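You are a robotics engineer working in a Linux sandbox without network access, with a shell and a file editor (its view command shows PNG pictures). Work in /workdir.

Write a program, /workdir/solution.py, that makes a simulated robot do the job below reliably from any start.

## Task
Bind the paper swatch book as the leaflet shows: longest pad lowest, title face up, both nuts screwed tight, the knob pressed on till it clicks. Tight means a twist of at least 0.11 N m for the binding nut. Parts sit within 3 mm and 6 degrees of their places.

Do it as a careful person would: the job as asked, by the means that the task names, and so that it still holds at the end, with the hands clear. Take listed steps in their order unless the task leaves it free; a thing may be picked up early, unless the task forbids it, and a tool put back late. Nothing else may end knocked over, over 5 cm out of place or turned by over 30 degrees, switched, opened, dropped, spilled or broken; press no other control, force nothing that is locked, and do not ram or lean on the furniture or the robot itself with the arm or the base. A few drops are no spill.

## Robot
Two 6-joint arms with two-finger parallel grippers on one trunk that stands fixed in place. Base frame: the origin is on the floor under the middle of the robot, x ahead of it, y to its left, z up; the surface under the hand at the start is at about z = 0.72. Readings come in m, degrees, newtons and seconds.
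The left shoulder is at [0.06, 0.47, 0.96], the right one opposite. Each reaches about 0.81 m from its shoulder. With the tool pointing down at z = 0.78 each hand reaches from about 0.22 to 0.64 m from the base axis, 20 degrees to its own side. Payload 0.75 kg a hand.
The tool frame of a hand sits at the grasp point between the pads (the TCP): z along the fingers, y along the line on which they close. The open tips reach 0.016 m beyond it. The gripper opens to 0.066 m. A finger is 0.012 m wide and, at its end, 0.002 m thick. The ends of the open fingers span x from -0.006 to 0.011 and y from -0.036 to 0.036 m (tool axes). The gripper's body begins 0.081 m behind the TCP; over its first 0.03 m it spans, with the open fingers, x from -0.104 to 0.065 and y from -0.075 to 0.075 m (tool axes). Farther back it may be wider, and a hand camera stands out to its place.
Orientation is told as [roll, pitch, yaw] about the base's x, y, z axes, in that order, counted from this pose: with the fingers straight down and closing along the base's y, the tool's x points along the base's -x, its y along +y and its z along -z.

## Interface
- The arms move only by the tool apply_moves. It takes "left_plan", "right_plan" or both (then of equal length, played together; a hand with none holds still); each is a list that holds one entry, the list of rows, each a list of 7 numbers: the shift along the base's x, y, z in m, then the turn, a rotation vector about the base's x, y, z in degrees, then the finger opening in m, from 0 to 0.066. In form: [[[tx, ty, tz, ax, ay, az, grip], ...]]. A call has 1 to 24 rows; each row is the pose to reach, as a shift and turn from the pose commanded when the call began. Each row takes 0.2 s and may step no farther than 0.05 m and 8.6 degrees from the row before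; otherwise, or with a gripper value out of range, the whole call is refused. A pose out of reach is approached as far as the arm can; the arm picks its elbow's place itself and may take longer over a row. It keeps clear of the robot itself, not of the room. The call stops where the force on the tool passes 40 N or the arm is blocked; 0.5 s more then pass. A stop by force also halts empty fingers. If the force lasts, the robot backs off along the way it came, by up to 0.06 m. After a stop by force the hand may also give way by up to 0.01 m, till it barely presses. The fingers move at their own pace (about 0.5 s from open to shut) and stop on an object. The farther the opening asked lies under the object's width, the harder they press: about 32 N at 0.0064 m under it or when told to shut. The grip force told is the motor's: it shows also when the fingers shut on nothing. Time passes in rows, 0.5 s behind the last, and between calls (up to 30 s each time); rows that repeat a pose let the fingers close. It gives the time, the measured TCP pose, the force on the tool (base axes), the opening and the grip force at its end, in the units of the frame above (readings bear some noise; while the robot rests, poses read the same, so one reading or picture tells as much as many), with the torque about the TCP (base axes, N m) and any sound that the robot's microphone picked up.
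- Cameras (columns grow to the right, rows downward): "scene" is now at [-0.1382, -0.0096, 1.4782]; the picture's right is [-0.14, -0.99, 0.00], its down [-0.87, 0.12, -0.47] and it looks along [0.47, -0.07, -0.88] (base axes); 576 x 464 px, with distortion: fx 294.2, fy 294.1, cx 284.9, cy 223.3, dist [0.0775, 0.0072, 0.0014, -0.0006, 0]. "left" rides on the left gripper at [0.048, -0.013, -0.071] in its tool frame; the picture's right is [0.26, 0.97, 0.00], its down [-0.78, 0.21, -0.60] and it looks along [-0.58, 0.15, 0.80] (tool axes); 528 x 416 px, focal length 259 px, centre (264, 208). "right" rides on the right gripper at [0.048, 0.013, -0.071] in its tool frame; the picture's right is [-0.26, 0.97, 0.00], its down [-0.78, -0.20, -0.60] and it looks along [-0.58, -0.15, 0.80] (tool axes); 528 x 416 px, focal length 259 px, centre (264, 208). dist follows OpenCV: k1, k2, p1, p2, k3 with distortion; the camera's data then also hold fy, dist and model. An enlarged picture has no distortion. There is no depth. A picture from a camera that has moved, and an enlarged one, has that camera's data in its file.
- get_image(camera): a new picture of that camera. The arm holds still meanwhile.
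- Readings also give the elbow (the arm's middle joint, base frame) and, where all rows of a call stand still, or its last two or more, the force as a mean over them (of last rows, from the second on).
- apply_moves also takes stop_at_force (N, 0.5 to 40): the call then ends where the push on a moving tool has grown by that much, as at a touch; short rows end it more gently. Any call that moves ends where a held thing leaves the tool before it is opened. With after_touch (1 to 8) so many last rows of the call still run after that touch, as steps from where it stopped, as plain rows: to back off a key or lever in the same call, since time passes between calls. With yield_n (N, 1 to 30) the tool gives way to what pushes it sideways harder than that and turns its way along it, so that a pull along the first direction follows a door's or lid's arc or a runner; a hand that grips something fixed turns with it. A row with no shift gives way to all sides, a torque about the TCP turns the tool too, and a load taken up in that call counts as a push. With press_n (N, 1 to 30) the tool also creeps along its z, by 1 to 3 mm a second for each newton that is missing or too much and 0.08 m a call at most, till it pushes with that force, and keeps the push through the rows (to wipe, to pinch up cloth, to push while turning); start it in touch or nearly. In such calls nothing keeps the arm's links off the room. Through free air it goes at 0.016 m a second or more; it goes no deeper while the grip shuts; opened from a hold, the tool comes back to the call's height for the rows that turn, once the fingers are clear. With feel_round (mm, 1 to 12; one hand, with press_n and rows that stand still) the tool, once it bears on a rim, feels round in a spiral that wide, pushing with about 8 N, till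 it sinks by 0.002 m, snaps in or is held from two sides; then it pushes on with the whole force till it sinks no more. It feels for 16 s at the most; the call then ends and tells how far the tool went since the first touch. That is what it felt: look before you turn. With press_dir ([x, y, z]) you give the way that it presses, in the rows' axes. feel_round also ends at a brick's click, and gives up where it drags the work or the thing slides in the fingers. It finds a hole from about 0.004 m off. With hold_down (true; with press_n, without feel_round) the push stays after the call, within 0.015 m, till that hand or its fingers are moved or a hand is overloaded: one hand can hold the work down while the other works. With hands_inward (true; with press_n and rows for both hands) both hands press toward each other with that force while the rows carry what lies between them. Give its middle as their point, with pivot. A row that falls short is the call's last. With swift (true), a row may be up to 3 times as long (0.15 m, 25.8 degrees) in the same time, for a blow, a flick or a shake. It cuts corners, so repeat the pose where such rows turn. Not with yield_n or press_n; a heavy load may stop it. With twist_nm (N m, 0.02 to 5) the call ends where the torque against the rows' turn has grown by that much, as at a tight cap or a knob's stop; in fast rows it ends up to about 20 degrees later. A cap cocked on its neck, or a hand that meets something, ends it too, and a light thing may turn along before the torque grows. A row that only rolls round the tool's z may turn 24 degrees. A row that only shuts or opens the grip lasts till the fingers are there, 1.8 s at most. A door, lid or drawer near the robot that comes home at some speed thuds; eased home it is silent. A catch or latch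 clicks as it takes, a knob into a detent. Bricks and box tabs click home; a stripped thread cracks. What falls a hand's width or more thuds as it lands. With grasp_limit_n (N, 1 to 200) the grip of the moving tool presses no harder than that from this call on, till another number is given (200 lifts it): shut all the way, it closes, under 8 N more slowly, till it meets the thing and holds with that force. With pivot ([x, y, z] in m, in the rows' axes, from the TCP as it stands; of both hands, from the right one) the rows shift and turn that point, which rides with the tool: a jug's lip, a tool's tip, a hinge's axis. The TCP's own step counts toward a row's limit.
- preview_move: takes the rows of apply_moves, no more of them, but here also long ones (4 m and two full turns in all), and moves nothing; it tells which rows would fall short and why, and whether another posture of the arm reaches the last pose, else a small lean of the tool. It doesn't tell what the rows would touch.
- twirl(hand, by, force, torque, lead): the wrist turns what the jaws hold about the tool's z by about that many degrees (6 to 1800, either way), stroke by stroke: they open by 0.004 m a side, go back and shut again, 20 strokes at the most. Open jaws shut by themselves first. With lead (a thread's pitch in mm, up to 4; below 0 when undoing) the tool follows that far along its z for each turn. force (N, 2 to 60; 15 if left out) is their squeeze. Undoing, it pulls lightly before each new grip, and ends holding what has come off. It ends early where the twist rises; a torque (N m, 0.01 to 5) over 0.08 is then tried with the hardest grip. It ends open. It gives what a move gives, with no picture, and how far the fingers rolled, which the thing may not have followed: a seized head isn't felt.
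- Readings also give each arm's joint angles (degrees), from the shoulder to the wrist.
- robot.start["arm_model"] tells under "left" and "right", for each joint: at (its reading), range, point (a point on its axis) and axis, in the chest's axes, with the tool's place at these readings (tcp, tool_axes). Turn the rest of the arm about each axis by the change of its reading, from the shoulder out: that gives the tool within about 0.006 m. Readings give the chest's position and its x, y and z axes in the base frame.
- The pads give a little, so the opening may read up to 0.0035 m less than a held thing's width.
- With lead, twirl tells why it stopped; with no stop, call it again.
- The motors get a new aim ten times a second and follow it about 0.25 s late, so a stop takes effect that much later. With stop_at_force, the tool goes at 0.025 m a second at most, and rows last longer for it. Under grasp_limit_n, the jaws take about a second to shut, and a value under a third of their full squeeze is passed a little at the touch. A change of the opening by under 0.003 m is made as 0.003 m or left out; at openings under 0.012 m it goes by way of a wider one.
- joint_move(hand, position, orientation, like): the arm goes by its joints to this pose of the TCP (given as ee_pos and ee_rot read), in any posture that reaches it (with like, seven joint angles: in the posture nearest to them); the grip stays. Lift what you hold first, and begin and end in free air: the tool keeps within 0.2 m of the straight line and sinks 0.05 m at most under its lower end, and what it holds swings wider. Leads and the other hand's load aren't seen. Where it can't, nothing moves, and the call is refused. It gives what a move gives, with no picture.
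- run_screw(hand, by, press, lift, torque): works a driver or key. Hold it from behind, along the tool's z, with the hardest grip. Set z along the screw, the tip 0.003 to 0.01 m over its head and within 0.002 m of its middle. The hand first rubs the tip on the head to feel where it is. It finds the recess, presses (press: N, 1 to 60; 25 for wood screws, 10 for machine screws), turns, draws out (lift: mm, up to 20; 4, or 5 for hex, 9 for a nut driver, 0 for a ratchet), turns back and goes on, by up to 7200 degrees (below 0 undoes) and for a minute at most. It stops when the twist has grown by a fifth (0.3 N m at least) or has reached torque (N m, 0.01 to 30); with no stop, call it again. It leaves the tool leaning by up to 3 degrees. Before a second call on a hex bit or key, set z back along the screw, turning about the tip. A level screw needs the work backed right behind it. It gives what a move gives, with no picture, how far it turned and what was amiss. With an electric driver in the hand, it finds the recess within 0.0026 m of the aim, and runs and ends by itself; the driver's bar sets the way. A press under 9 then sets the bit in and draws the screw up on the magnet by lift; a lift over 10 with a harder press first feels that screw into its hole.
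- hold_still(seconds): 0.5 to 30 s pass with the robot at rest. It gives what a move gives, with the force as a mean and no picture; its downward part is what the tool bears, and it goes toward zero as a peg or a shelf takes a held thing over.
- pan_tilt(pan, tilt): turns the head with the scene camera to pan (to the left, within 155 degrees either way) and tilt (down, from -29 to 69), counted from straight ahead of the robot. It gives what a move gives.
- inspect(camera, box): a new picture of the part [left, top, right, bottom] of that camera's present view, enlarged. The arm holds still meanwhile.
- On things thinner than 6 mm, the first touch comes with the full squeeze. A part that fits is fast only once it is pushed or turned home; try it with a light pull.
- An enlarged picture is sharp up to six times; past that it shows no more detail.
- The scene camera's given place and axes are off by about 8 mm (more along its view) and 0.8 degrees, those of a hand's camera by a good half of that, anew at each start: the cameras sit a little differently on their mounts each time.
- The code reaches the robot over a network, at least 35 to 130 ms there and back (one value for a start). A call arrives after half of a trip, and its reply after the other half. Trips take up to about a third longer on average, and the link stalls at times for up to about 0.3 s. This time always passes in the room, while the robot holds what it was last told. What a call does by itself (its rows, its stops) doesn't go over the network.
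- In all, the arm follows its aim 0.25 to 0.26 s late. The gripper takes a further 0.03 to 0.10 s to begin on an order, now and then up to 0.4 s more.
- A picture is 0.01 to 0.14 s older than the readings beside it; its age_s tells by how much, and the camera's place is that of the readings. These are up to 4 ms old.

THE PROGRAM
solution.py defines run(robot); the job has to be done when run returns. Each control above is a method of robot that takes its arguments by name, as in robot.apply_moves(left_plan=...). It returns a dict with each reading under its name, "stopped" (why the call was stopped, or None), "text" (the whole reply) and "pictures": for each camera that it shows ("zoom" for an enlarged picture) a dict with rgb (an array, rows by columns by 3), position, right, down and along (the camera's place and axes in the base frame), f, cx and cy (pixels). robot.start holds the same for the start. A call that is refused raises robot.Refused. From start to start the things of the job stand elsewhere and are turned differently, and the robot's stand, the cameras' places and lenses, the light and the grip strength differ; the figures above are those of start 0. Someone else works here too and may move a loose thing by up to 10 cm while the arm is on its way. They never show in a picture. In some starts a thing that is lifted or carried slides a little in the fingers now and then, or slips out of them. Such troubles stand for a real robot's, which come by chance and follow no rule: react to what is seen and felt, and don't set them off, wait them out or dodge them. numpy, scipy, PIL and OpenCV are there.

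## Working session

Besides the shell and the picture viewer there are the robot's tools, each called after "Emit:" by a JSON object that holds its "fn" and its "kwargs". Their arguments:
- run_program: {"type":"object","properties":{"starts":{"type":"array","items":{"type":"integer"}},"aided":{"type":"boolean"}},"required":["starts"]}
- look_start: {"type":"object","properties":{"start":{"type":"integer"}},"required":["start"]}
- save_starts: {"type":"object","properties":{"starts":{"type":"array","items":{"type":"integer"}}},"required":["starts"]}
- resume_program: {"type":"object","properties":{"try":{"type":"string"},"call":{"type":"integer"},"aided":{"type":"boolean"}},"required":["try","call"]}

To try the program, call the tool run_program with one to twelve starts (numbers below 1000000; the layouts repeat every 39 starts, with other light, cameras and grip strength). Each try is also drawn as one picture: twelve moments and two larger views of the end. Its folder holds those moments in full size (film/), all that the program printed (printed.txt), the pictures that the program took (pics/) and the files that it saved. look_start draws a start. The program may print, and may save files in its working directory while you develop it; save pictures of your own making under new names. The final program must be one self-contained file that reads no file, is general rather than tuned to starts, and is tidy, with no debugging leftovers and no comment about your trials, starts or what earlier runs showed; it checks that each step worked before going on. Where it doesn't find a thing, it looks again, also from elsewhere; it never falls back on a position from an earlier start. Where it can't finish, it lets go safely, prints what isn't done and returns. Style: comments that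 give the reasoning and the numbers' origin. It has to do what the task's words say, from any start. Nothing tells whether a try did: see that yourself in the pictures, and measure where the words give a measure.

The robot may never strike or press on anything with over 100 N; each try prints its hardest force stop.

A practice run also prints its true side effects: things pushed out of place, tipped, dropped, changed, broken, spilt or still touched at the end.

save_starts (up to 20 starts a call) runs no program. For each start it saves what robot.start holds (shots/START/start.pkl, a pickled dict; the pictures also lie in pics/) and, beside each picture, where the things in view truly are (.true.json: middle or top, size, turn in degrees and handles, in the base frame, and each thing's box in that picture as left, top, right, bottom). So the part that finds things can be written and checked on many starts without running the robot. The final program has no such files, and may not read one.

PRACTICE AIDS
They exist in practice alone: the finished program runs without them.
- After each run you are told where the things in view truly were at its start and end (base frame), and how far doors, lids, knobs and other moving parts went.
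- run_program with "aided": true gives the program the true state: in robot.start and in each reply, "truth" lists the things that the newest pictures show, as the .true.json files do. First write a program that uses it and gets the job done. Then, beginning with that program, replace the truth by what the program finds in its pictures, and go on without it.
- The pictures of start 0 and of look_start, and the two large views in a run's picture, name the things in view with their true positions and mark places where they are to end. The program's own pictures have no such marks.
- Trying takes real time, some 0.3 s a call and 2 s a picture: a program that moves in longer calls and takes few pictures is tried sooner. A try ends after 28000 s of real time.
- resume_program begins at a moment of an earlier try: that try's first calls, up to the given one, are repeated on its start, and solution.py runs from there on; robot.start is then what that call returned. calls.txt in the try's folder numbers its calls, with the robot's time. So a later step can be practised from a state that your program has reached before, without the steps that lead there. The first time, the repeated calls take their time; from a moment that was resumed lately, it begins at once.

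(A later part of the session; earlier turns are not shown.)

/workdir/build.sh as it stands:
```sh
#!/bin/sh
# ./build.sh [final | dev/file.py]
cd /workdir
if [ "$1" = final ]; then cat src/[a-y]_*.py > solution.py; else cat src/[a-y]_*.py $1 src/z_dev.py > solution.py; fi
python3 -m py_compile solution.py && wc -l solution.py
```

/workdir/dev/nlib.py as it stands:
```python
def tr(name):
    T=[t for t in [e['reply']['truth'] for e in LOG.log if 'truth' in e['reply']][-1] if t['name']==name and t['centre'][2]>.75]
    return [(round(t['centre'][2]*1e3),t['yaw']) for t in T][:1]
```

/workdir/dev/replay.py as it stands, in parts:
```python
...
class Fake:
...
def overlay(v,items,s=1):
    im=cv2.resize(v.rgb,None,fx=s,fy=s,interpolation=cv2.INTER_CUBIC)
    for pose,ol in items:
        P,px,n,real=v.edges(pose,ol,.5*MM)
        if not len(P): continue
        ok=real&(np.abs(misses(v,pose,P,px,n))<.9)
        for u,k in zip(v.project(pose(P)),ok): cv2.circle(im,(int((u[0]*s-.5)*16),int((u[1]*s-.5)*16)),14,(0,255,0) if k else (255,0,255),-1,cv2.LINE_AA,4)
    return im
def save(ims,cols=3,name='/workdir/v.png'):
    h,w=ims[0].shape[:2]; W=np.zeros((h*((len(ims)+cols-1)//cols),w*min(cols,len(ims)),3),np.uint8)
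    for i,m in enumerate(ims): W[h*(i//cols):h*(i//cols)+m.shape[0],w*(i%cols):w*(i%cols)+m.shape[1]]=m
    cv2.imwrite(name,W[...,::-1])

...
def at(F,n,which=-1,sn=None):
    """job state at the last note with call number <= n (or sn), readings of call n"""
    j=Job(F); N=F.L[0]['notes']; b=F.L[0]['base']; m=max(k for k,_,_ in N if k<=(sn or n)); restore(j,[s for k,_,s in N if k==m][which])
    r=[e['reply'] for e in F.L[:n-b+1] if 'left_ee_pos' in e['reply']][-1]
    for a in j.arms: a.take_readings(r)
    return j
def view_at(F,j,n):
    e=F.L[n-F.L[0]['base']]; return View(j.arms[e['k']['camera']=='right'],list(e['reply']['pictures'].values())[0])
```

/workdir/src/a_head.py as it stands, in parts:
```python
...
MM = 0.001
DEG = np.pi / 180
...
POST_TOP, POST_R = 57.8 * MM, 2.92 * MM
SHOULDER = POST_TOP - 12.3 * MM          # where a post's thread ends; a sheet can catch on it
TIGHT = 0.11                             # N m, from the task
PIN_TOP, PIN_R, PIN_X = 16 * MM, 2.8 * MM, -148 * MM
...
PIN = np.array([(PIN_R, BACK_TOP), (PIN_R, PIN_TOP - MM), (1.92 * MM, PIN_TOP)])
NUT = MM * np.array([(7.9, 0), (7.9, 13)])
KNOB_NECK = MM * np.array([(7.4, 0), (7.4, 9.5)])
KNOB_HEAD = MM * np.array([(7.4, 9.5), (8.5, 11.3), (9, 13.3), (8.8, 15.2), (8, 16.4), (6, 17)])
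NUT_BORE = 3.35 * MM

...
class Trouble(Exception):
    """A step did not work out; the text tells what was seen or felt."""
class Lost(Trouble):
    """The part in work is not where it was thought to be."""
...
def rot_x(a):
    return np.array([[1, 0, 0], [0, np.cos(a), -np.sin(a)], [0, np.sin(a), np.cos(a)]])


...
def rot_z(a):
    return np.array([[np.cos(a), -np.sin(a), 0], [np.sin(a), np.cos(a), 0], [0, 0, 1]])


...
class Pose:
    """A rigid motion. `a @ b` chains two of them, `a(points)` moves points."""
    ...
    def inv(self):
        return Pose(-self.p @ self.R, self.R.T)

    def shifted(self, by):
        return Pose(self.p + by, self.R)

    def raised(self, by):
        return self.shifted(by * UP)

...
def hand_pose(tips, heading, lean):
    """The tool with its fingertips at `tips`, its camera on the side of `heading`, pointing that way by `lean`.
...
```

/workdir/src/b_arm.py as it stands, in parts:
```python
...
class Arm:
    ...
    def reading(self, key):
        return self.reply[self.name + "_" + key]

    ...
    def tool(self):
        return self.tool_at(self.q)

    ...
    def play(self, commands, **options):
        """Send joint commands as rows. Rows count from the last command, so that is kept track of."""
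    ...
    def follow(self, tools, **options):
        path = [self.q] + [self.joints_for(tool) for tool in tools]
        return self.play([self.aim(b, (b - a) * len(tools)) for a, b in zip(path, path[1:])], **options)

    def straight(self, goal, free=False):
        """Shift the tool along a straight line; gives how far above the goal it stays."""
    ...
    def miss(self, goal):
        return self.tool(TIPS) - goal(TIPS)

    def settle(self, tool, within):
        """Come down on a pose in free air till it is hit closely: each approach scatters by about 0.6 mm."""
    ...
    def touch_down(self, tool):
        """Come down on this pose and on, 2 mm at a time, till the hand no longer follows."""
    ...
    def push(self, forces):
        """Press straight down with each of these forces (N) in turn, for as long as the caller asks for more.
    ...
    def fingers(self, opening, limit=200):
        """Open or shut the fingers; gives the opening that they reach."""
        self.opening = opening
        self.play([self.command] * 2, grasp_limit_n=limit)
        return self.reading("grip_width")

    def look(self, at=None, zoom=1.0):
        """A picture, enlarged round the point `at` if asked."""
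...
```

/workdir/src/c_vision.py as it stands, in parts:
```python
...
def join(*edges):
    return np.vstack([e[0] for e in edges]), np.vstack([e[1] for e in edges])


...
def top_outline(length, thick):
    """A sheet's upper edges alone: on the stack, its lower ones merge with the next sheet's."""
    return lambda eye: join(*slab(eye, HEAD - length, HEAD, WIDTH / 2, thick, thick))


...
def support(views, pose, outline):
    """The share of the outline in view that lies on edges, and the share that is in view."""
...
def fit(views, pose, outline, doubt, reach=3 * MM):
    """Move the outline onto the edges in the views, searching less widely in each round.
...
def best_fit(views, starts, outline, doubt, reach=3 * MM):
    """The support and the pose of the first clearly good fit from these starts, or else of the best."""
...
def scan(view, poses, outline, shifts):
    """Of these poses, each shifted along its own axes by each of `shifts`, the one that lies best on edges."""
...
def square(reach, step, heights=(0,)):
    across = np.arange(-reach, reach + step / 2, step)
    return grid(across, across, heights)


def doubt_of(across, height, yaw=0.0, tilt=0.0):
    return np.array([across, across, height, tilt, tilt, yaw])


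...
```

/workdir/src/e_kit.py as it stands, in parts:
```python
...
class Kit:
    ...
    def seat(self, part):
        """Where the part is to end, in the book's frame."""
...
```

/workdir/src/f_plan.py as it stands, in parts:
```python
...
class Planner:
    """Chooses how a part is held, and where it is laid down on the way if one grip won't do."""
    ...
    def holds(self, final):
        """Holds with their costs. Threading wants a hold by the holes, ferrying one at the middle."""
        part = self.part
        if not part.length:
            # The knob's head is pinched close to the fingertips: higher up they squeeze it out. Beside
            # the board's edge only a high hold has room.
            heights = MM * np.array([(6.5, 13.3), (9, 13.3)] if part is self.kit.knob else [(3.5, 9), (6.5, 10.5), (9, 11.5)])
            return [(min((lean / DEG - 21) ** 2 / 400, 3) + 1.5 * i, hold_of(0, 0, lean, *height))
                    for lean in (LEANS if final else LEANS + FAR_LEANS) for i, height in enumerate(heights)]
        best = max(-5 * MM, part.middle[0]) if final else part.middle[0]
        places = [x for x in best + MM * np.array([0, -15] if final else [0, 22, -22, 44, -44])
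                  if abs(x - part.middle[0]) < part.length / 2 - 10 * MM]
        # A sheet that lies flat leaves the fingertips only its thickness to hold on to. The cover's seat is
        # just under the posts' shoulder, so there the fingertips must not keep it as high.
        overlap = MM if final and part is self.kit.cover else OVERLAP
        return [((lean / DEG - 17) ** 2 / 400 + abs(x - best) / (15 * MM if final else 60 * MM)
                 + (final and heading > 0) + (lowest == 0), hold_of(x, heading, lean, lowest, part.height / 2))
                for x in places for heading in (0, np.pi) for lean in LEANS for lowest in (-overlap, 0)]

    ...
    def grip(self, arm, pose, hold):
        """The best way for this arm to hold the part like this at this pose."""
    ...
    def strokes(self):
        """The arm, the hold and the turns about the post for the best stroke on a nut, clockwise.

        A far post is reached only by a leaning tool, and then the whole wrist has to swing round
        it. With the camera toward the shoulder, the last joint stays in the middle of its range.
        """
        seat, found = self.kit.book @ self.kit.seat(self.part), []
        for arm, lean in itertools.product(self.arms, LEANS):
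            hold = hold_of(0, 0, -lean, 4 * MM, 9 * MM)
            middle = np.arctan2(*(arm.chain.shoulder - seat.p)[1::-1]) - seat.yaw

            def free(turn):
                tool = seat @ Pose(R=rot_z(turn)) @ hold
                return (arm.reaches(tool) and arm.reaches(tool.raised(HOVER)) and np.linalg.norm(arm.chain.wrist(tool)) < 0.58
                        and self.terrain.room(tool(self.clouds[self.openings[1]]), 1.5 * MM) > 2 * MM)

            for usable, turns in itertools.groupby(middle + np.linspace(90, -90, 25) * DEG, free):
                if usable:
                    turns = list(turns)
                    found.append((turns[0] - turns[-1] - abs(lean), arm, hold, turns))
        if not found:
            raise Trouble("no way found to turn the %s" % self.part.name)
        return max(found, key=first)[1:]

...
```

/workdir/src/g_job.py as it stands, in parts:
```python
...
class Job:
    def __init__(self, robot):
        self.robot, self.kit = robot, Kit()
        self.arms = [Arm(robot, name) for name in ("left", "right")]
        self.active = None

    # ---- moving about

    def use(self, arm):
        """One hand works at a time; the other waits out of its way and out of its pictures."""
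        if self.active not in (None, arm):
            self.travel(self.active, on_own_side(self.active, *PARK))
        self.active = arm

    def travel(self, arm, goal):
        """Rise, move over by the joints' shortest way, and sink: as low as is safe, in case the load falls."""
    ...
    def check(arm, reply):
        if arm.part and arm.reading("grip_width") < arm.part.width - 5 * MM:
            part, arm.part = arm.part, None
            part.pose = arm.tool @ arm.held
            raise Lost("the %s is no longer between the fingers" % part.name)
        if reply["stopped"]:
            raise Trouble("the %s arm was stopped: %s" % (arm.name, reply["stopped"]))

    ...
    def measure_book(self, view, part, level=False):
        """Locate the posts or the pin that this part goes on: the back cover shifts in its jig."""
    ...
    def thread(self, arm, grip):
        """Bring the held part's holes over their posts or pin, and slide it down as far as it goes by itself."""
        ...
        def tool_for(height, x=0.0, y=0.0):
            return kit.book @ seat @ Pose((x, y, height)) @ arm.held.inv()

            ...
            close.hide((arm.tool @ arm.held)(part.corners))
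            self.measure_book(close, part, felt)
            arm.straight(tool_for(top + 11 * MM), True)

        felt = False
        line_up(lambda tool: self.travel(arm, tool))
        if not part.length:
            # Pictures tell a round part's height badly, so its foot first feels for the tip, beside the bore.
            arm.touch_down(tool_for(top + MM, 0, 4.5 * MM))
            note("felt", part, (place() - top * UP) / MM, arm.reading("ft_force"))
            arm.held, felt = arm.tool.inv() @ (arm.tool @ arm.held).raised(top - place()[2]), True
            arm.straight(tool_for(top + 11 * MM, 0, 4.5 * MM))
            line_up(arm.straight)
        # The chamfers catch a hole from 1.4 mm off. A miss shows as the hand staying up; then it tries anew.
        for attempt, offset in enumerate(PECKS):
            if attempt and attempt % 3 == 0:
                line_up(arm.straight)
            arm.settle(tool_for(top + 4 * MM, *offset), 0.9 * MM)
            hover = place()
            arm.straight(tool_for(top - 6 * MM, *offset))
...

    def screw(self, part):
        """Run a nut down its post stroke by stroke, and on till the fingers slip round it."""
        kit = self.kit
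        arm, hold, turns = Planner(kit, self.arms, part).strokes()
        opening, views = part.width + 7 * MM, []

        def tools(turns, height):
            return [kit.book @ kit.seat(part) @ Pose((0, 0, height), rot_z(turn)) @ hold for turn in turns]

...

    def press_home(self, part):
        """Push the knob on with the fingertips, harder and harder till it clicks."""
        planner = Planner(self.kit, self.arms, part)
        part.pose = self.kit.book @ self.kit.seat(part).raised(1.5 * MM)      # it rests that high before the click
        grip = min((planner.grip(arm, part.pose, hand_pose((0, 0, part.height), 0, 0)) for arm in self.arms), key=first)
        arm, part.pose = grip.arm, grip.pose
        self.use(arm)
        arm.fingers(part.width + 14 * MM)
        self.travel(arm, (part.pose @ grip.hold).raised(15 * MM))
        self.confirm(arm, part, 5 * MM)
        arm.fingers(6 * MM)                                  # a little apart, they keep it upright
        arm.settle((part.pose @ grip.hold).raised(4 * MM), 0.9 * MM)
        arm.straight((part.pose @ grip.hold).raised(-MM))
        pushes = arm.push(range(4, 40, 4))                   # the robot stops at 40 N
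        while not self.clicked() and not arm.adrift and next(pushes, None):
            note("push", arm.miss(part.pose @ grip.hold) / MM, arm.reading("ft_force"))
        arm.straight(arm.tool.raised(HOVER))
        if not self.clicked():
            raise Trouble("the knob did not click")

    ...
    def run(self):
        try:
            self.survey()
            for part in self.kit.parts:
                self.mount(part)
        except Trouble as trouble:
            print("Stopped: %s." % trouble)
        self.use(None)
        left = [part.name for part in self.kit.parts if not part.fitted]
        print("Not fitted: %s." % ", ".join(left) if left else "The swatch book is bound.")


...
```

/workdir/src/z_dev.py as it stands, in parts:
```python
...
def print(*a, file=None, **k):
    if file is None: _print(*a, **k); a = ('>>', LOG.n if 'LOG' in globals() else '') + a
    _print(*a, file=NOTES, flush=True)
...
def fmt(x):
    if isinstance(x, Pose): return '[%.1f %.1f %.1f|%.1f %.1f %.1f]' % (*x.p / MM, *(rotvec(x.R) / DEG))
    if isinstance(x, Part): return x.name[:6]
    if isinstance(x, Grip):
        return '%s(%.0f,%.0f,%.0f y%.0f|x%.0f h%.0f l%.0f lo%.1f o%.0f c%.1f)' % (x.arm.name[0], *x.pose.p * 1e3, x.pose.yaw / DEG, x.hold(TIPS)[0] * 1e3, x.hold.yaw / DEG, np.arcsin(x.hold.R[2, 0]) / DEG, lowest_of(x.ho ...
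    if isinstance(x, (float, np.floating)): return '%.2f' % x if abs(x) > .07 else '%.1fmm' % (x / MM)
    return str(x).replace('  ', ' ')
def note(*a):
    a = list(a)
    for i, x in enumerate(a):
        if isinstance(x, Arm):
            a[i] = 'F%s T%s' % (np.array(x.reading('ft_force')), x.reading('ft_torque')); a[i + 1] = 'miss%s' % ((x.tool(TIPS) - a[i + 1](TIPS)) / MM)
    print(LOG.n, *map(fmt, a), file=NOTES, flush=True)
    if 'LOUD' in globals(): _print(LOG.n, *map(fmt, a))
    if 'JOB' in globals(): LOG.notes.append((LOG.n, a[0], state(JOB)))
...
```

Emit:
{"fn": "resume_program", "kwargs": {"try": "035_start10", "call": 467, "aided": true}}

```text
start 10: the program ran to its end; ended at 871 s after 107 calls; force stops 0; side effects: none; picture: runs/038_start10/film.png
truly, at the start (base frame, m): swatch pad middle [0.341, 0.047, 0.741], turned -90.0 degrees; swatch pad middle [0.337, -0.309, 0.741], turned -90.0 degrees; swatch pad middle [0.333, -0.485, 0.741], turned -90.0 degrees; swatch pad middle [0.329, 0.135, 0.741], turned -90.0 degrees; swatch pad middle [0.325, -0.041, 0.741], turned -90.0 degrees; swatch pad middle [0.321, -0.397, 0.741], turned -90.0 degrees; swatch pad middle [0.503, 0.135, 0.741], turned -90.0 degrees; swatch pad middle [0.507, -0.041, 0.741], turned -90.0 degrees; swatch pad middle [0.511, -0.397, 0.741], turned -90.0 degrees; front cover middle [0.516, -0.309, 0.74], turned -90.0 degrees; spine strip middle [0.52, 0.047, 0.74], turned -90.0 degrees; binding nut middle [0.614, -0.121, 0.726], turned -66.0 degrees; binding nut middle [0.591, -0.067, 0.726], turned -107.0 degrees; pull knob middle [0.513, -0.54, 0.737], turned -42.0 degrees; posted back cover middle [0.39, -0.175, 0.758], turned -90.0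 degrees; swatch kit board middle [0.41, -0.175, 0.729], turned -90.0 degrees
truly, at the end (base frame, m): swatch pad middle [0.406, -0.175, 0.737], turned -89.0 degrees; swatch pad middle [0.41, -0.174, 0.741], turned -90.0 degrees; swatch pad middle [0.414, -0.174, 0.745], turned -90.0 degrees; swatch pad middle [0.418, -0.174, 0.749], turned -90.0 degrees; swatch pad middle [0.422, -0.175, 0.753], turned -89.0 degrees; swatch pad middle [0.426, -0.175, 0.757], turned -89.0 degrees; swatch pad middle [0.43, -0.175, 0.761], turned -89.0 degrees; swatch pad middle [0.434, -0.174, 0.765], turned -89.0 degrees; swatch pad middle [0.437, -0.173, 0.769], turned -91.0 degrees; front cover middle [0.443, -0.173, 0.772], turned -91.0 degrees; spine strip middle [0.464, -0.174, 0.775], turned -90.0 degrees; binding nut middle [0.465, -0.159, 0.783], turned -96.0 degrees; binding nut middle [0.591, -0.067, 0.726], turned -107.0 degrees; pull knob middle [0.513, -0.54, 0.737], turned -42.0 degrees; swatch kit board middle [0.41, -0.175, 0.729], turned -90.0 degrees; posted back cover middle [0.391, -0.174, 0.758], turned -90.0 degrees
truly, parts that move: embossing roller carrier plate slides from 0 (shut) to 250 (open) mm: 0 at the start, 0 to 0 on the way, 0 at the end
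f5 T0.12 [(789, 72.0)] [(775, -90.0)]
f6 T0.11 [(788, -88.0)] [(775, -90.0)]
f4 T0.13 [(788, 121.0)] [(775, -90.0)]
f6 T0.15 [(787, -52.0)] [(775, -90.0)]
f4 T0.08 [(787, 152.0)] [(775, -90.0)]
f5 T0.11 [(786, -20.0)] [(775, -90.0)]
f6 T0.15 [(786, -179.0)] [(775, -90.0)]
f6 T0.11 [(785, 10.0)] [(775, -90.0)]
f5 T0.09 [(785, -155.0)] [(775, -90.0)]
f6 T0.13 [(785, 32.0)] [(775, -90.0)]
f5 T0.12 [(784, -136.0)] [(775, -90.0)]
f5 T0.08 [(784, 62.0)] [(776, -90.0)]
f5 T0.16 [(783, -87.0)] [(775, -90.0)]
f6 T0.13 [(783, -94.0)] [(776, -90.0)]
f6 T0.12 [(783, -96.0)] [(775, -90.0)]
574
cpu 3
```

```bash
cd /workdir; head -16 runs/038_start10/notes.txt
```

```text
467 plan first  r(614,-121,722 y-8|x2 h0 l35 lo3.5 o30 c0.5) r(463,-160,781 y-60|x2 h0 l35 lo3.5 o30 c0.0)
470 confirm first  [613.6 -120.7 720.8|0.0 -0.0 -7.5] 0.91
474 confirm first  [613.6 -120.5 719.7|0.0 -0.0 -7.5] 0.91
476 confirm first  [613.9 -120.5 719.6|0.0 -0.0 -7.5] 0.91
478 grip first  15.1mm [0.1 -0.7 0.8|-0.3 -0.1 0.2]
480 held first  [453.6 -142.2 795.9|-0.0 0.2 -59.7] 0.93 [0.0 0.4 0.0|0.0 -0.0 0.0]
480 book first  [464.3 -173.5 730.4|0.0 -0.0 0.1] 0.94 1.00
484 felt first  [-0.5 5.3 -2.8] [-4.6, -5.4, 3.6]
487 held first  [453.9 -140.7 796.3|0.0 0.1 -59.4] 0.93 [-0.3 -0.3 -0.1|0.0 -0.0 -0.0]
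487 book first  [464.3 -173.2 730.4|0.0 -0.0 0.1] 0.90 0.80
496 entered first  [-0.5 0.2 3.3] [-0.1 -0.6 -3.8] [-6.5, -6.8, 6.0]
498 on
>> 503 f5 T0.12 [(789, 72.0)] [(775, -90.0)]
>> 509 f6 T0.11 [(788, -88.0)] [(775, -90.0)]
>> 514 f4 T0.13 [(788, 121.0)] [(775, -90.0)]
>> 518 f6 T0.15 [(787, -52.0)] [(775, -90.0)]
```

```bash
cd /workdir; cat dev/nlib.py - > dev/n7.py <<'E'
RESUME=('038_start10',574)
def resumed(j):
    kit=j.kit; part=kit.nuts[0]
    arm,hold,turns=Planner(kit,j.arms,part).strokes()
    def tools(turns,height,hold=hold): return [kit.book@kit.seat(part)@Pose((0,0,height),rot_z(t))@hold for t in turns]
    def stroke(tag,span,n,hold=hold,back=True):
        path=np.linspace(turns[0],turns[0]-span*DEG,n)
        arm.fingers(0); f=arm.reading('finger_force'); arm.follow(tools(path,0,hold)); T=arm.reading('ft_torque')[2]
        arm.play([arm.command]*8); T2=arm.reading('ft_torque')[2]
        out='%s f%.0f T%.2f %.2f'%(tag,f,T,T2),tr('binding nut')[0][1],tr('spine strip')[0][1]
        arm.fingers(part.width+7*MM); arm.follow(tools(path[::-1],MM,hold)); print(*out,tr('binding nut')[0][1])
    for _ in range(2): stroke('long',172,24)
    for _ in range(4): stroke('short',30,5)
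    for _ in range(3): stroke('slow',12,24)
    for _ in range(3): stroke('long',172,24)
    for a in (6,-6,12): stroke('roll%d'%a,30,5,Pose((0,0,.009),rot_x(a*DEG))@hold.shifted((0,0,-.009)))
    top=hand_pose((0,0,13*MM),0,0)
    arm.straight(tools(turns,22*MM)[0]); arm.fingers(11*MM)
    for F in (15,25,32):
        arm.settle(tools(turns,4*MM,top)[0],.9*MM); arm.straight(tools(turns,-MM,top)[0])
        list(arm.push([F/2,F])); c=arm.command; Fz=arm.reading('ft_force')
        arm.play([c+(0,0,0,0,0,k*5*DEG) for k in range(1,9)]); T=arm.reading('ft_torque')[2]
        print('top',F,Fz,arm.reading('ft_force'),T,tr('binding nut')[0][1],tr('spine strip')[0][1],arm.miss(tools(turns,0,top)[0])/MM)
        arm.straight(arm.tool.raised(12*MM))
    note('end')
E
./build.sh dev/n7.py
```

```text
1602 solution.py
```

Emit:
{"fn": "resume_program", "kwargs": {"try": "038_start10", "call": 574, "aided": true}}

```text
start 10: the program ran to its end; ended at 880 s after 3 calls; force stops 0; side effects: sb nut0 is still touched; picture: runs/039_start10/film.png
truly, at the start (base frame, m): swatch pad middle [0.341, 0.047, 0.741], turned -90.0 degrees; swatch pad middle [0.337, -0.309, 0.741], turned -90.0 degrees; swatch pad middle [0.333, -0.485, 0.741], turned -90.0 degrees; swatch pad middle [0.329, 0.135, 0.741], turned -90.0 degrees; swatch pad middle [0.325, -0.041, 0.741], turned -90.0 degrees; swatch pad middle [0.321, -0.397, 0.741], turned -90.0 degrees; swatch pad middle [0.503, 0.135, 0.741], turned -90.0 degrees; swatch pad middle [0.507, -0.041, 0.741], turned -90.0 degrees; swatch pad middle [0.511, -0.397, 0.741], turned -90.0 degrees; front cover middle [0.516, -0.309, 0.74], turned -90.0 degrees; spine strip middle [0.52, 0.047, 0.74], turned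 -90.0 degrees; binding nut middle [0.614, -0.121, 0.726], turned -66.0 degrees; binding nut middle [0.591, -0.067, 0.726], turned -107.0 degrees; pull knob middle [0.513, -0.54, 0.737], turned -42.0 degrees; posted back cover middle [0.39, -0.175, 0.758], turned -90.0 degrees; swatch kit board middle [0.41, -0.175, 0.729], turned -90.0 degrees
truly, at the end (base frame, m): swatch pad middle [0.406, -0.175, 0.737], turned -89.0 degrees; swatch pad middle [0.41, -0.173, 0.741], turned -90.0 degrees; swatch pad middle [0.414, -0.174, 0.745], turned -90.0 degrees; swatch pad middle [0.418, -0.174, 0.749], turned -90.0 degrees; swatch pad middle [0.422, -0.175, 0.753], turned -89.0 degrees; swatch pad middle [0.426, -0.175, 0.757], turned -89.0 degrees; swatch pad middle [0.43, -0.175, 0.761], turned -89.0 degrees; swatch pad middle [0.434, -0.174, 0.765], turned -89.0 degrees; swatch pad middle [0.437, -0.173, 0.769], turned -91.0 degrees; front cover middle [0.443, -0.173, 0.773], turned -91.0 degrees; spine strip middle [0.464, -0.173, 0.776], turned -90.0 degrees; binding nut middle [0.465, -0.159, 0.783], turned -115.0 degrees; binding nut middle [0.591, -0.067, 0.726], turned -107.0 degrees; pull knob middle [0.513, -0.54, 0.737], turned -42.0 degrees; swatch kit board middle [0.41, -0.175, 0.729], turned -90.0 degrees; posted back cover middle [0.391, -0.174, 0.758], turned -90.0 degrees
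Traceback (most recent call last):
  File "solution.py", line 1600, in run
    try: body()
         ~~~~^^
  File "solution.py", line 1597, in <lambda>
    body = lambda: resumed(j)
                   ~~~~~~~^^^
  File "solution.py", line 1510, in resumed
    for _ in range(2): stroke('long',172,24)
                       ~~~~~~^^^^^^^^^^^^^^^
  File "solution.py", line 1508, in stroke
    out='%s f%.0f T%.2f %.2f'%(tag,f,T,T2),tr('binding nut')[0][1],tr('spine strip')[0][1]
                                           ~~~~~~~~~~~~~~~~~^^^
IndexError: list index out of range

cpu 0
```

```bash
cd /workdir; python3 - <<'E'
s=open('dev/nlib.py').read()
new='''def tr(name):
    T=[t for e in LOG.log[::-1] for t in e['reply'].get('truth',[]) if t['name']==name and t['centre'][2]>.75]
    return [(round(t['centre'][2]*1e3),t['yaw']) for t in T][:1] or [(0,0)]
'''
open('dev/nlib.py','w').write(new)
t=open('dev/n7.py').read().replace(s,new); open('dev/n7.py','w').write(t)
E
./build.sh dev/n7.py
```

```text
1602 solution.py
```

Emit:
{"fn": "resume_program", "kwargs": {"try": "038_start10", "call": 574, "aided": true}}

```text
start 10: the program ran to its end; ended at 1100 s after 107 calls; force stops 0; side effects: none; picture: runs/040_start10/film.png
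truly, at the start (base frame, m): swatch pad middle [0.341, 0.047, 0.741], turned -90.0 degrees; swatch pad middle [0.337, -0.309, 0.741], turned -90.0 degrees; swatch pad middle [0.333, -0.485, 0.741], turned -90.0 degrees; swatch pad middle [0.329, 0.135, 0.741], turned -90.0 degrees; swatch pad middle [0.325, -0.041, 0.741], turned -90.0 degrees; swatch pad middle [0.321, -0.397, 0.741], turned -90.0 degrees; swatch pad middle [0.503, 0.135, 0.741], turned -90.0 degrees; swatch pad middle [0.507, -0.041, 0.741], turned -90.0 degrees; swatch pad middle [0.511, -0.397, 0.741], turned -90.0 degrees; front cover middle [0.516, -0.309, 0.74], turned -90.0 degrees; spine strip middle [0.52, 0.047, 0.74], turned -90.0 degrees; binding nut middle [0.614, -0.121, 0.726], turned -66.0 degrees; binding nut middle [0.591, -0.067, 0.726], turned -107.0 degrees; pull knob middle [0.513, -0.54, 0.737], turned -42.0 degrees; posted back cover middle [0.39, -0.175, 0.758], turned -90.0 degrees; swatch kit board middle [0.41, -0.175, 0.729], turned -90.0 degrees
truly, at the end (base frame, m): swatch pad middle [0.406, -0.175, 0.737], turned -89.0 degrees; swatch pad middle [0.41, -0.173, 0.741], turned -90.0 degrees; swatch pad middle [0.414, -0.174, 0.745], turned -90.0 degrees; swatch pad middle [0.418, -0.174, 0.749], turned -90.0 degrees; swatch pad middle [0.422, -0.175, 0.753], turned -89.0 degrees; swatch pad middle [0.426, -0.175, 0.757], turned -89.0 degrees; swatch pad middle [0.43, -0.175, 0.761], turned -89.0 degrees; swatch pad middle [0.434, -0.174, 0.765], turned -90.0 degrees; swatch pad middle [0.438, -0.173, 0.769], turned -91.0 degrees; front cover middle [0.443, -0.173, 0.772], turned -91.0 degrees; spine strip middle [0.464, -0.173, 0.775], turned -90.0 degrees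; binding nut middle [0.465, -0.159, 0.783], turned -120.0 degrees; binding nut middle [0.591, -0.067, 0.726], turned -107.0 degrees; pull knob middle [0.513, -0.54, 0.737], turned -42.0 degrees; swatch kit board middle [0.41, -0.175, 0.729], turned -90.0 degrees; posted back cover middle [0.391, -0.174, 0.758], turned -90.0 degrees
long f21 T0.26 0.21 -116.0 -90.0 -116.0
long f21 T0.26 0.20 -116.0 -90.0 -116.0
short f21 T0.24 0.15 -116.0 -90.0 -116.0
short f21 T0.23 0.17 -117.0 -90.0 -117.0
short f21 T0.24 0.20 -117.0 -90.0 -117.0
short f21 T0.26 0.22 -117.0 -90.0 -117.0
slow f21 T0.18 0.17 -117.0 -90.0 -117.0
slow f21 T0.16 0.19 -117.0 -90.0 -117.0
slow f21 T0.17 0.13 -118.0 -90.0 -118.0
long f21 T0.19 0.14 -118.0 -90.0 -118.0
long f21 T0.22 0.16 -119.0 -90.0 -119.0
long f21 T0.20 0.16 -119.0 -90.0 -119.0
roll6 f21 T0.23 0.10 -119.0 -90.0 -119.0
roll-6 f21 T0.28 0.21 -120.0 -90.0 -119.0
roll12 f20 T0.22 0.14 -120.0 -90.0 -120.0
top 15 [-0.2, -0.3, 17.0] [1.9, -1.0, 19.6] 0.2 -120.0 -90.0 [ 0.9 -2.9  0.9]
top 25 [-4.6, -3.7, 26.3] [-1.5, -2.0, 26.8] 0.2 -120.0 -90.0 [-1.  -2.   0.8]
top 32 [-1.5, -1.2, 33.8] [0.0, -2.8, 36.3] 0.28 -120.0 -90.0 [ 1.4 -3.3  0.8]
cpu 1
```

```bash
cd /workdir; cat > dev/t29.py <<'E'
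exec(open('/workdir/dev/replay.py').read())
F=Fake(sys.argv[1]); base=F.L[0]['base']; ims=[]
for n,name,st in F.L[0]['notes']:
    if name!='nut': continue
    ks=[k for k in range(n-6,n+1) if F.L[k-base]['fn']=='inspect'][-2:]; V=[]
    for k in ks:
        j=at(F,k,sn=n); V.append(view_at(F,j,k))
    kit=j.kit; part=kit.nuts[kit.nuts[0].fitted]; ex=(kit.book@kit.seat(part)).raised(6.5*MM)
    pose=fit(V,scan(V[1],[ex],nut_outline,square(6*MM,.5*MM)),nut_outline,doubt_of(2*MM,2*MM))
    print(n,fmt(ex.inv()@pose),support(V,pose,nut_outline),fmt(pose),[(t['centre'],t['tilt']) for t in F.L[n-base]['reply']['truth'] if t['name']=='binding nut'])
    for v in V: print('   one view',fmt(ex.inv()@fit([v],pose,nut_outline,doubt_of(2*MM,2*MM))))
    ims+=[overlay(v,[(pose,nut_outline),(kit.book@kit.seat(kit.strip),top_outline(.024,.003))]) for v in V]
save(ims[:6],3)
E
python3 dev/t29.py 036_start0
```

```text
623 [-0.0 -1.6 3.2|-0.0 0.0 -0.0] (np.float64(0.6377952755905512), 0.9921875) [463.1 -106.5 784.4|-0.0 -0.0 0.5] [([0.464, -0.11, 0.789], 0), ([0.579, -0.422, 0.726], 0)]
   one view [1.7 -0.8 0.1|-0.0 0.0 -0.0]
   one view [-0.7 -0.6 0.7|-0.0 0.0 -0.0]
760 [0.9 -0.5 3.0|0.0 0.0 0.0] (np.float64(0.5873015873015873), 1.0) [463.6 -136.4 784.2|-0.0 -0.0 0.5] [([0.465, -0.11, 0.783], 0), ([0.465, -0.14, 0.789], 0)]
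   one view [2.6 0.1 -0.2|-0.0 0.0 0.0]
   one view [0.1 0.7 0.1|-0.0 0.0 0.0]
901 [0.5 -0.0 -3.3|0.0 0.0 0.0] (np.float64(0.753968253968254), 1.0) [464.1 -136.3 777.8|-0.0 -0.0 0.5] [([0.465, -0.11, 0.783], 0), ([0.465, -0.14, 0.783], 0)]
   one view [1.8 0.5 -6.1|0.0 0.0 0.0]
   one view [-0.1 0.9 -5.7|0.0 0.0 0.0]
```

View /workdir/v.png

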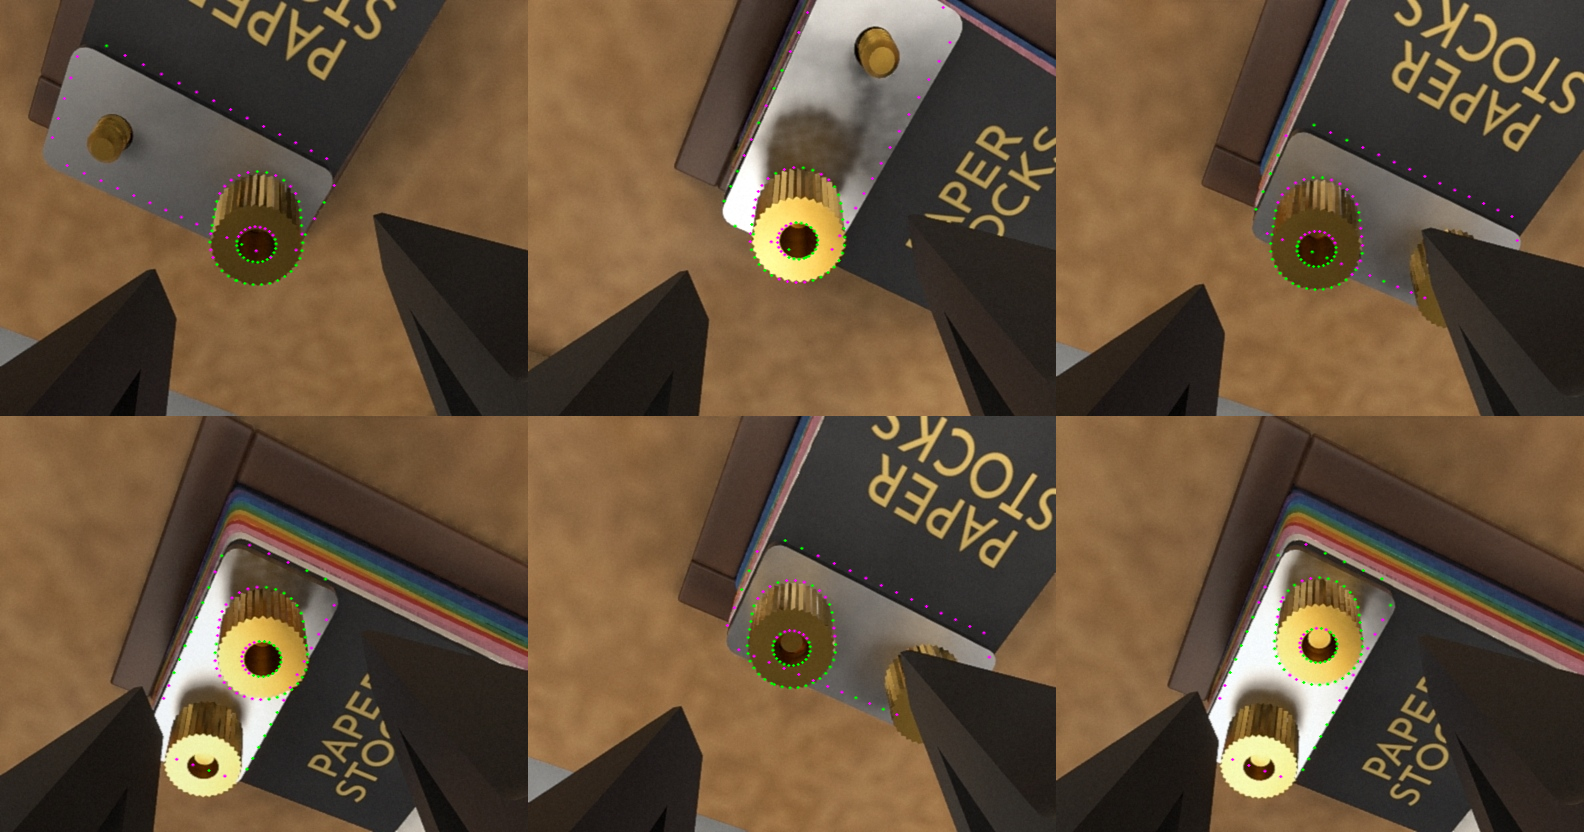

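```bash
cd /workdir; cat > dev/t30.py <<'E'
exec(open('/workdir/dev/replay.py').read())
F=Fake(sys.argv[1]); base=F.L[0]['base']; D=[]
for n,name,st in F.L[0]['notes']:
    if name!='nut': continue
    ks=[k for k in range(n-6,n+1) if F.L[k-base]['fn']=='inspect'][-2:]; V=[]
    for k in ks:
        j=at(F,k,sn=n); V.append(view_at(F,j,k))
    kit=j.kit; part=kit.nuts[kit.nuts[0].fitted]; ex=(kit.book@kit.seat(part)).raised(6.5*MM)
    D.append((V,ex,fit(V,scan(V[1],[ex],nut_outline,square(6*MM,.5*MM)),nut_outline,doubt_of(2*MM,2*MM))))
for R in (7.5,7.6,7.7,7.8,7.9):
  for r in (3.15,3.25,3.35):
   for H in (12.5,13):
    NUT_BORE=r*MM; NUT[:,0]=R*MM; NUT[1,1]=H*MM; out=''
    for V,ex,p in D:
        pose=fit(V,p,nut_outline,doubt_of(2*MM,2*MM),MM)
        out+=' %.2f z%.1f single %s |'%(support(V,pose,nut_outline)[0],(pose.p-ex.p)[2]/MM,np.array([(fit([v],pose,nut_outline,doubt_of(4*MM,4*MM),MM).p-ex.p)[2]/MM for v in V]).round(1))
    print(R,r,H,out)
E
python3 dev/t30.py 036_start0
```

```text
7.5 3.15 12.5  0.85 z4.2 single [5.4 5.9] | 0.87 z4.2 single [5.8 5.7] | 0.80 z-2.2 single [ 0.1 -0.1] |
7.5 3.15 13  0.89 z3.8 single [4.4 4.9] | 0.89 z3.7 single [4.7 4.6] | 0.84 z-2.7 single [-1.  -1.1] |
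7.5 3.25 12.5  0.82 z4.2 single [5.  5.8] | 0.81 z4.1 single [5.4 5.6] | 0.80 z-2.3 single [-0.2 -0.3] |
7.5 3.25 13  0.85 z3.7 single [3.9 4.7] | 0.86 z3.6 single [4.2 4.4] | 0.89 z-2.8 single [-1.4 -1.4] |
7.5 3.35 12.5  0.72 z4.2 single [4.9 5.8] | 0.75 z4.1 single [5.2 5.6] | 0.74 z-2.3 single [-0.6 -0.3] |
7.5 3.35 13  0.77 z3.7 single [3.6 4.8] | 0.79 z3.6 single [4.  4.4] | 0.80 z-2.8 single [-1.5 -1.5] |
7.6 3.15 12.5  0.88 z4.2 single [4.9 5. ] | 0.96 z4.1 single [4.6 4.6] | 0.89 z-2.3 single [-1.2 -1.1] |
7.6 3.15 13  0.93 z3.7 single [3.9 4.3] | 0.94 z3.6 single [3.6 3.8] | 0.87 z-2.9 single [-2.  -2.1] |
7.6 3.25 12.5  0.88 z4.2 single [4.5 4.8] | 0.88 z4.1 single [4.2 4.3] | 0.88 z-2.4 single [-1.7 -1.5] |
7.6 3.25 13  0.85 z3.7 single [3.4 4. ] | 0.84 z3.7 single [3.2 3.5] | 0.89 z-2.9 single [-2.5 -2.5] |
7.6 3.35 12.5  0.76 z4.1 single [4.4 4.9] | 0.82 z4.0 single [4.1 4.2] | 0.81 z-2.5 single [-2.  -1.4] |
7.6 3.35 13  0.77 z3.7 single [3.2 4. ] | 0.79 z3.7 single [2.9 3.4] | 0.81 z-3.0 single [-3.3 -2.6] |
7.7 3.15 12.5  0.92 z4.1 single [3.9 4.1] | 0.91 z4.0 single [3.3 4.1] | 0.90 z-2.5 single [-2.3 -2.1] |
7.7 3.15 13  0.89 z3.6 single [2.7 3. ] | 0.90 z3.5 single [2.5 2.9] | 0.90 z-2.9 single [-3.3 -3.2] |
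7.7 3.25 12.5  0.91 z4.1 single [3.6 3.9] | 0.92 z4.0 single [3.  3.7] | 0.94 z-2.5 single [-2.9 -2.4] |
7.7 3.25 13  0.86 z3.6 single [2.4 2.7] | 0.88 z3.6 single [2.2 2.5] | 0.92 z-2.9 single [-3.6 -3.5] |
7.7 3.35 12.5  0.78 z4.0 single [3.3 3.8] | 0.80 z4.0 single [2.8 3.4] | 0.85 z-2.6 single [-3.3 -2.5] |
7.7 3.35 13  0.77 z3.6 single [2.1 2.6] | 0.78 z3.6 single [1.8 2.4] | 0.84 z-3.0 single [-4.1 -3.7] |
7.8 3.15 12.5  0.83 z3.9 single [2.9 3. ] | 0.85 z3.9 single [2.3 3. ] | 0.85 z-2.5 single [-3.3 -3.4] |
7.8 3.15 13  0.83 z3.5 single [2.2 1.9] | 0.83 z3.4 single [1.2 1.8] | 0.84 z-3.0 single [-4.5 -4.3] |
7.8 3.25 12.5  0.87 z3.9 single [2.7 2.6] | 0.89 z3.9 single [2.1 2.6] | 0.90 z-2.6 single [-3.6 -3.9] |
7.8 3.25 13  0.84 z3.5 single [1.9 1.5] | 0.87 z3.4 single [1.  1.4] | 0.88 z-3.1 single [-4.7 -4.6] |
7.8 3.35 12.5  0.77 z3.9 single [2.5 2.5] | 0.77 z3.9 single [1.8 2.4] | 0.86 z-2.7 single [-3.9 -4. ] |
7.8 3.35 13  0.74 z3.5 single [1.6 1.4] | 0.76 z3.3 single [0.7 0.7] | 0.84 z-3.2 single [-5.1 -4.9] |
7.9 3.15 12.5  0.75 z3.9 single [1.9 2. ] | 0.67 z3.8 single [1.  1.3] | 0.77 z-2.7 single [-4.8 -4.4] |
7.9 3.15 13  0.72 z3.3 single [0.5 1.2] | 0.68 z3.2 single [0.2 0.5] | 0.79 z-3.2 single [-5.8 -5.3] |
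7.9 3.25 12.5  0.75 z3.9 single [1.6 1.5] | 0.66 z3.8 single [0.8 1. ] | 0.81 z-2.7 single [-4.9 -4.7] |
7.9 3.25 13  0.71 z3.3 single [0.4 0.8] | 0.63 z3.2 single [0.1 0.1] | 0.84 z-3.3 single [-5.9 -5.5] |
7.9 3.35 12.5  0.67 z3.8 single [1.2 1.3] | 0.61 z3.6 single [0.2 0.8] | 0.73 z-2.9 single [-5.2 -5. ] |
7.9 3.35 13  0.64 z3.2 single [-0.   0.6] | 0.58 z3.0 single [-0.4 -0.1] | 0.74 z-3.4 single [-6.2 -5.8] |
```

```bash
cd /workdir; python3 - <<'E'
s=open('src/a_head.py').read()
s=s.replace("NUT = MM * np.array([(7.9, 0), (7.9, 13)])","NUT = MM * np.array([(7.65, 0), (7.65, 12.8)])           # halfway up its knurls")
s=s.replace("NUT_BORE = 3.35 * MM","NUT_BORE = 3.2 * MM")
s=s.replace("""SHOULDER = POST_TOP - 12.3 * MM          # where a post's thread ends; a sheet can catch on it
""","""THREAD, PITCH = 6.4 * MM, MM             # a nut's way from where the thread takes it to its seat; M6
""")
open('src/a_head.py','w').write(s)

s=open('src/f_plan.py').read()
s=s.replace("np.linspace(90, -90, 25) * DEG","np.linspace(82.5, -82.5, 23) * DEG")
open('src/f_plan.py','w').write(s)

s=open('src/g_job.py').read()
s=s.replace("""            arm.touch_down(tool_for(top + MM, 0, 4.5 * MM))
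""","""            arm.settle(tool_for(top + 6 * MM, 0, 5 * MM), 1.3 * MM)
            arm.touch_down(tool_for(top + MM, 0, 5 * MM))
""").replace("arm.straight(tool_for(top + 11 * MM, 0, 4.5 * MM))","arm.straight(tool_for(top + 11 * MM, 0, 5 * MM))")
s=s.replace("""        if not part.length:
            return
        # The fingertips end""","""        if not part.length:
            arm.straight(tool_for(top - 8 * MM, *offset))
            return
        # The fingertips end""")
a=s.index("    def screw"); b=s.index("    def press_home")
s=s[:a]+'''    def locate_nut(self, arm, part, tools):
        """A nut on its post, seen from these poses of the hand that is to turn it."""
        kit, views = self.kit, []
        expected = (kit.book @ kit.seat(part)).raised(THREAD)
        for tool in tools:
            self.travel(arm, tool)
            views.append(arm.look(expected.p, 2.5))
        starts = (scan(view, [expected.raised(-down)], nut_outline, square(6 * MM, 0.5 * MM))
                  for down in (0, THREAD) for view in views)
        share, pose = best_fit(views, starts, nut_outline, doubt_of(2 * MM, 3 * MM))
        note("nut", arm.name, share, expected.inv() @ pose)
        if share < 0.5:
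            self.measure_book(views[-1], part)               # only a bare post shows that the nut has gone
            raise Lost("the %s is not on its post" % part.name)
        kit.book = kit.book.shifted((pose.p - expected.p) * (1, 1, 0))
        return pose

    def screw(self, part):
        """Run a nut down its post stroke by stroke, and on till the fingers slip round it.

        The full grip slips at about 0.006 N m for each newton, which is tight and yet spares the thread.
        """
        arm, hold, turns = Planner(self.kit, self.arms, part).strokes()
        nut, opening = (self.kit.book @ self.kit.seat(part)).raised(THREAD), part.width + 7 * MM

        def tools(turns, height):
            return [nut @ Pose((0, 0, height), rot_z(turn)) @ hold for turn in turns]

        def stroke(turns, height, grip=True):
            """Swing back, grip and turn; gives the torque about the post at the end."""
            self.check(arm, arm.follow(tools(turns[::-1], height)))
            if grip and abs(arm.fingers(0) - part.width + MM) > 2 * MM:
                raise Trouble("the fingers miss the %s on its post" % part.name)
            self.check(arm, arm.follow(tools(turns, height)))
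            torque = (arm.reading("ft_torque") + np.cross(arm.tool.p - nut.p, arm.reading("ft_force")))[2]
            note("stroke", len(turns), "%.2f %.2f" % (torque, arm.reading("ft_torque")[2]), arm.miss(tools(turns, height)[-1]) / MM, arm.reading("finger_force"))
            arm.fingers(opening)
            return torque

        self.use(arm)
        arm.fingers(part.width + 20 * MM)
        nut = self.locate_nut(arm, part, tools((turns[-13:][0], turns[-1]), 20 * MM))
        arm.fingers(opening)
        arm.settle(tools(turns, 14 * MM)[-1], 1.3 * MM)
        arm.straight(tools(turns, 0)[-1])
        # The torque reading holds the joints' friction and scatters by 0.03 N m, so means are compared. The
        # strokes for that are short: in a long slip the nut rolls toward the fingers' edge.
        idle = np.mean([stroke(turns[-5:], 0, False) for _ in range(6)])
        twist = 0
        for down in np.arange(0, THREAD + 3 * PITCH, PITCH * (turns[0] - turns[-1]) / (2 * np.pi)):
            height = -min(down, THREAD)
            if twist > TIGHT / 2 or stroke(turns, height) - idle > TIGHT / 2:
                twist = np.mean([stroke(turns[-5:], height) for _ in range(4)]) - idle
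                note("twist", "%.3f %.3f" % (twist, idle))
                if twist > 1.1 * TIGHT:
                    break
        if twist < TIGHT / 2:
            raise Trouble("the %s does not get tight" % part.name)
        print("The %s is screwed down, with a twist of %.2f N m." % (part.name, twist))
        if twist < TIGHT:
            self.doubts.append("the %s may not be tight enough" % part.name)

'''+s[b:]
s=s.replace("""        self.active = None

    # ---- moving""","""        self.active, self.doubts = None, []

    # ---- moving""")
s=s.replace("""        arm.settle((part.pose @ grip.hold).raised(4 * MM), 0.9 * MM)
        arm.straight((part.pose @ grip.hold).raised(-MM))
""","""        arm.settle((part.pose @ grip.hold).raised(5 * MM), 0.9 * MM)
        arm.touch_down(part.pose @ grip.hold)
""")
s=s.replace("""        left = [part.name for part in self.kit.parts if not part.fitted]
        print("Not fitted: %s." % ", ".join(left) if left else "The swatch book is bound.")
""","""        left = self.doubts + ["the %s is not fitted" % part.name for part in self.kit.parts if not part.fitted]
        print("Not done: %s." % ", ".join(left) if left else "The swatch book is bound.")
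""")
open('src/g_job.py','w').write(s)
E
./build.sh
```

```text
1590 solution.py
```

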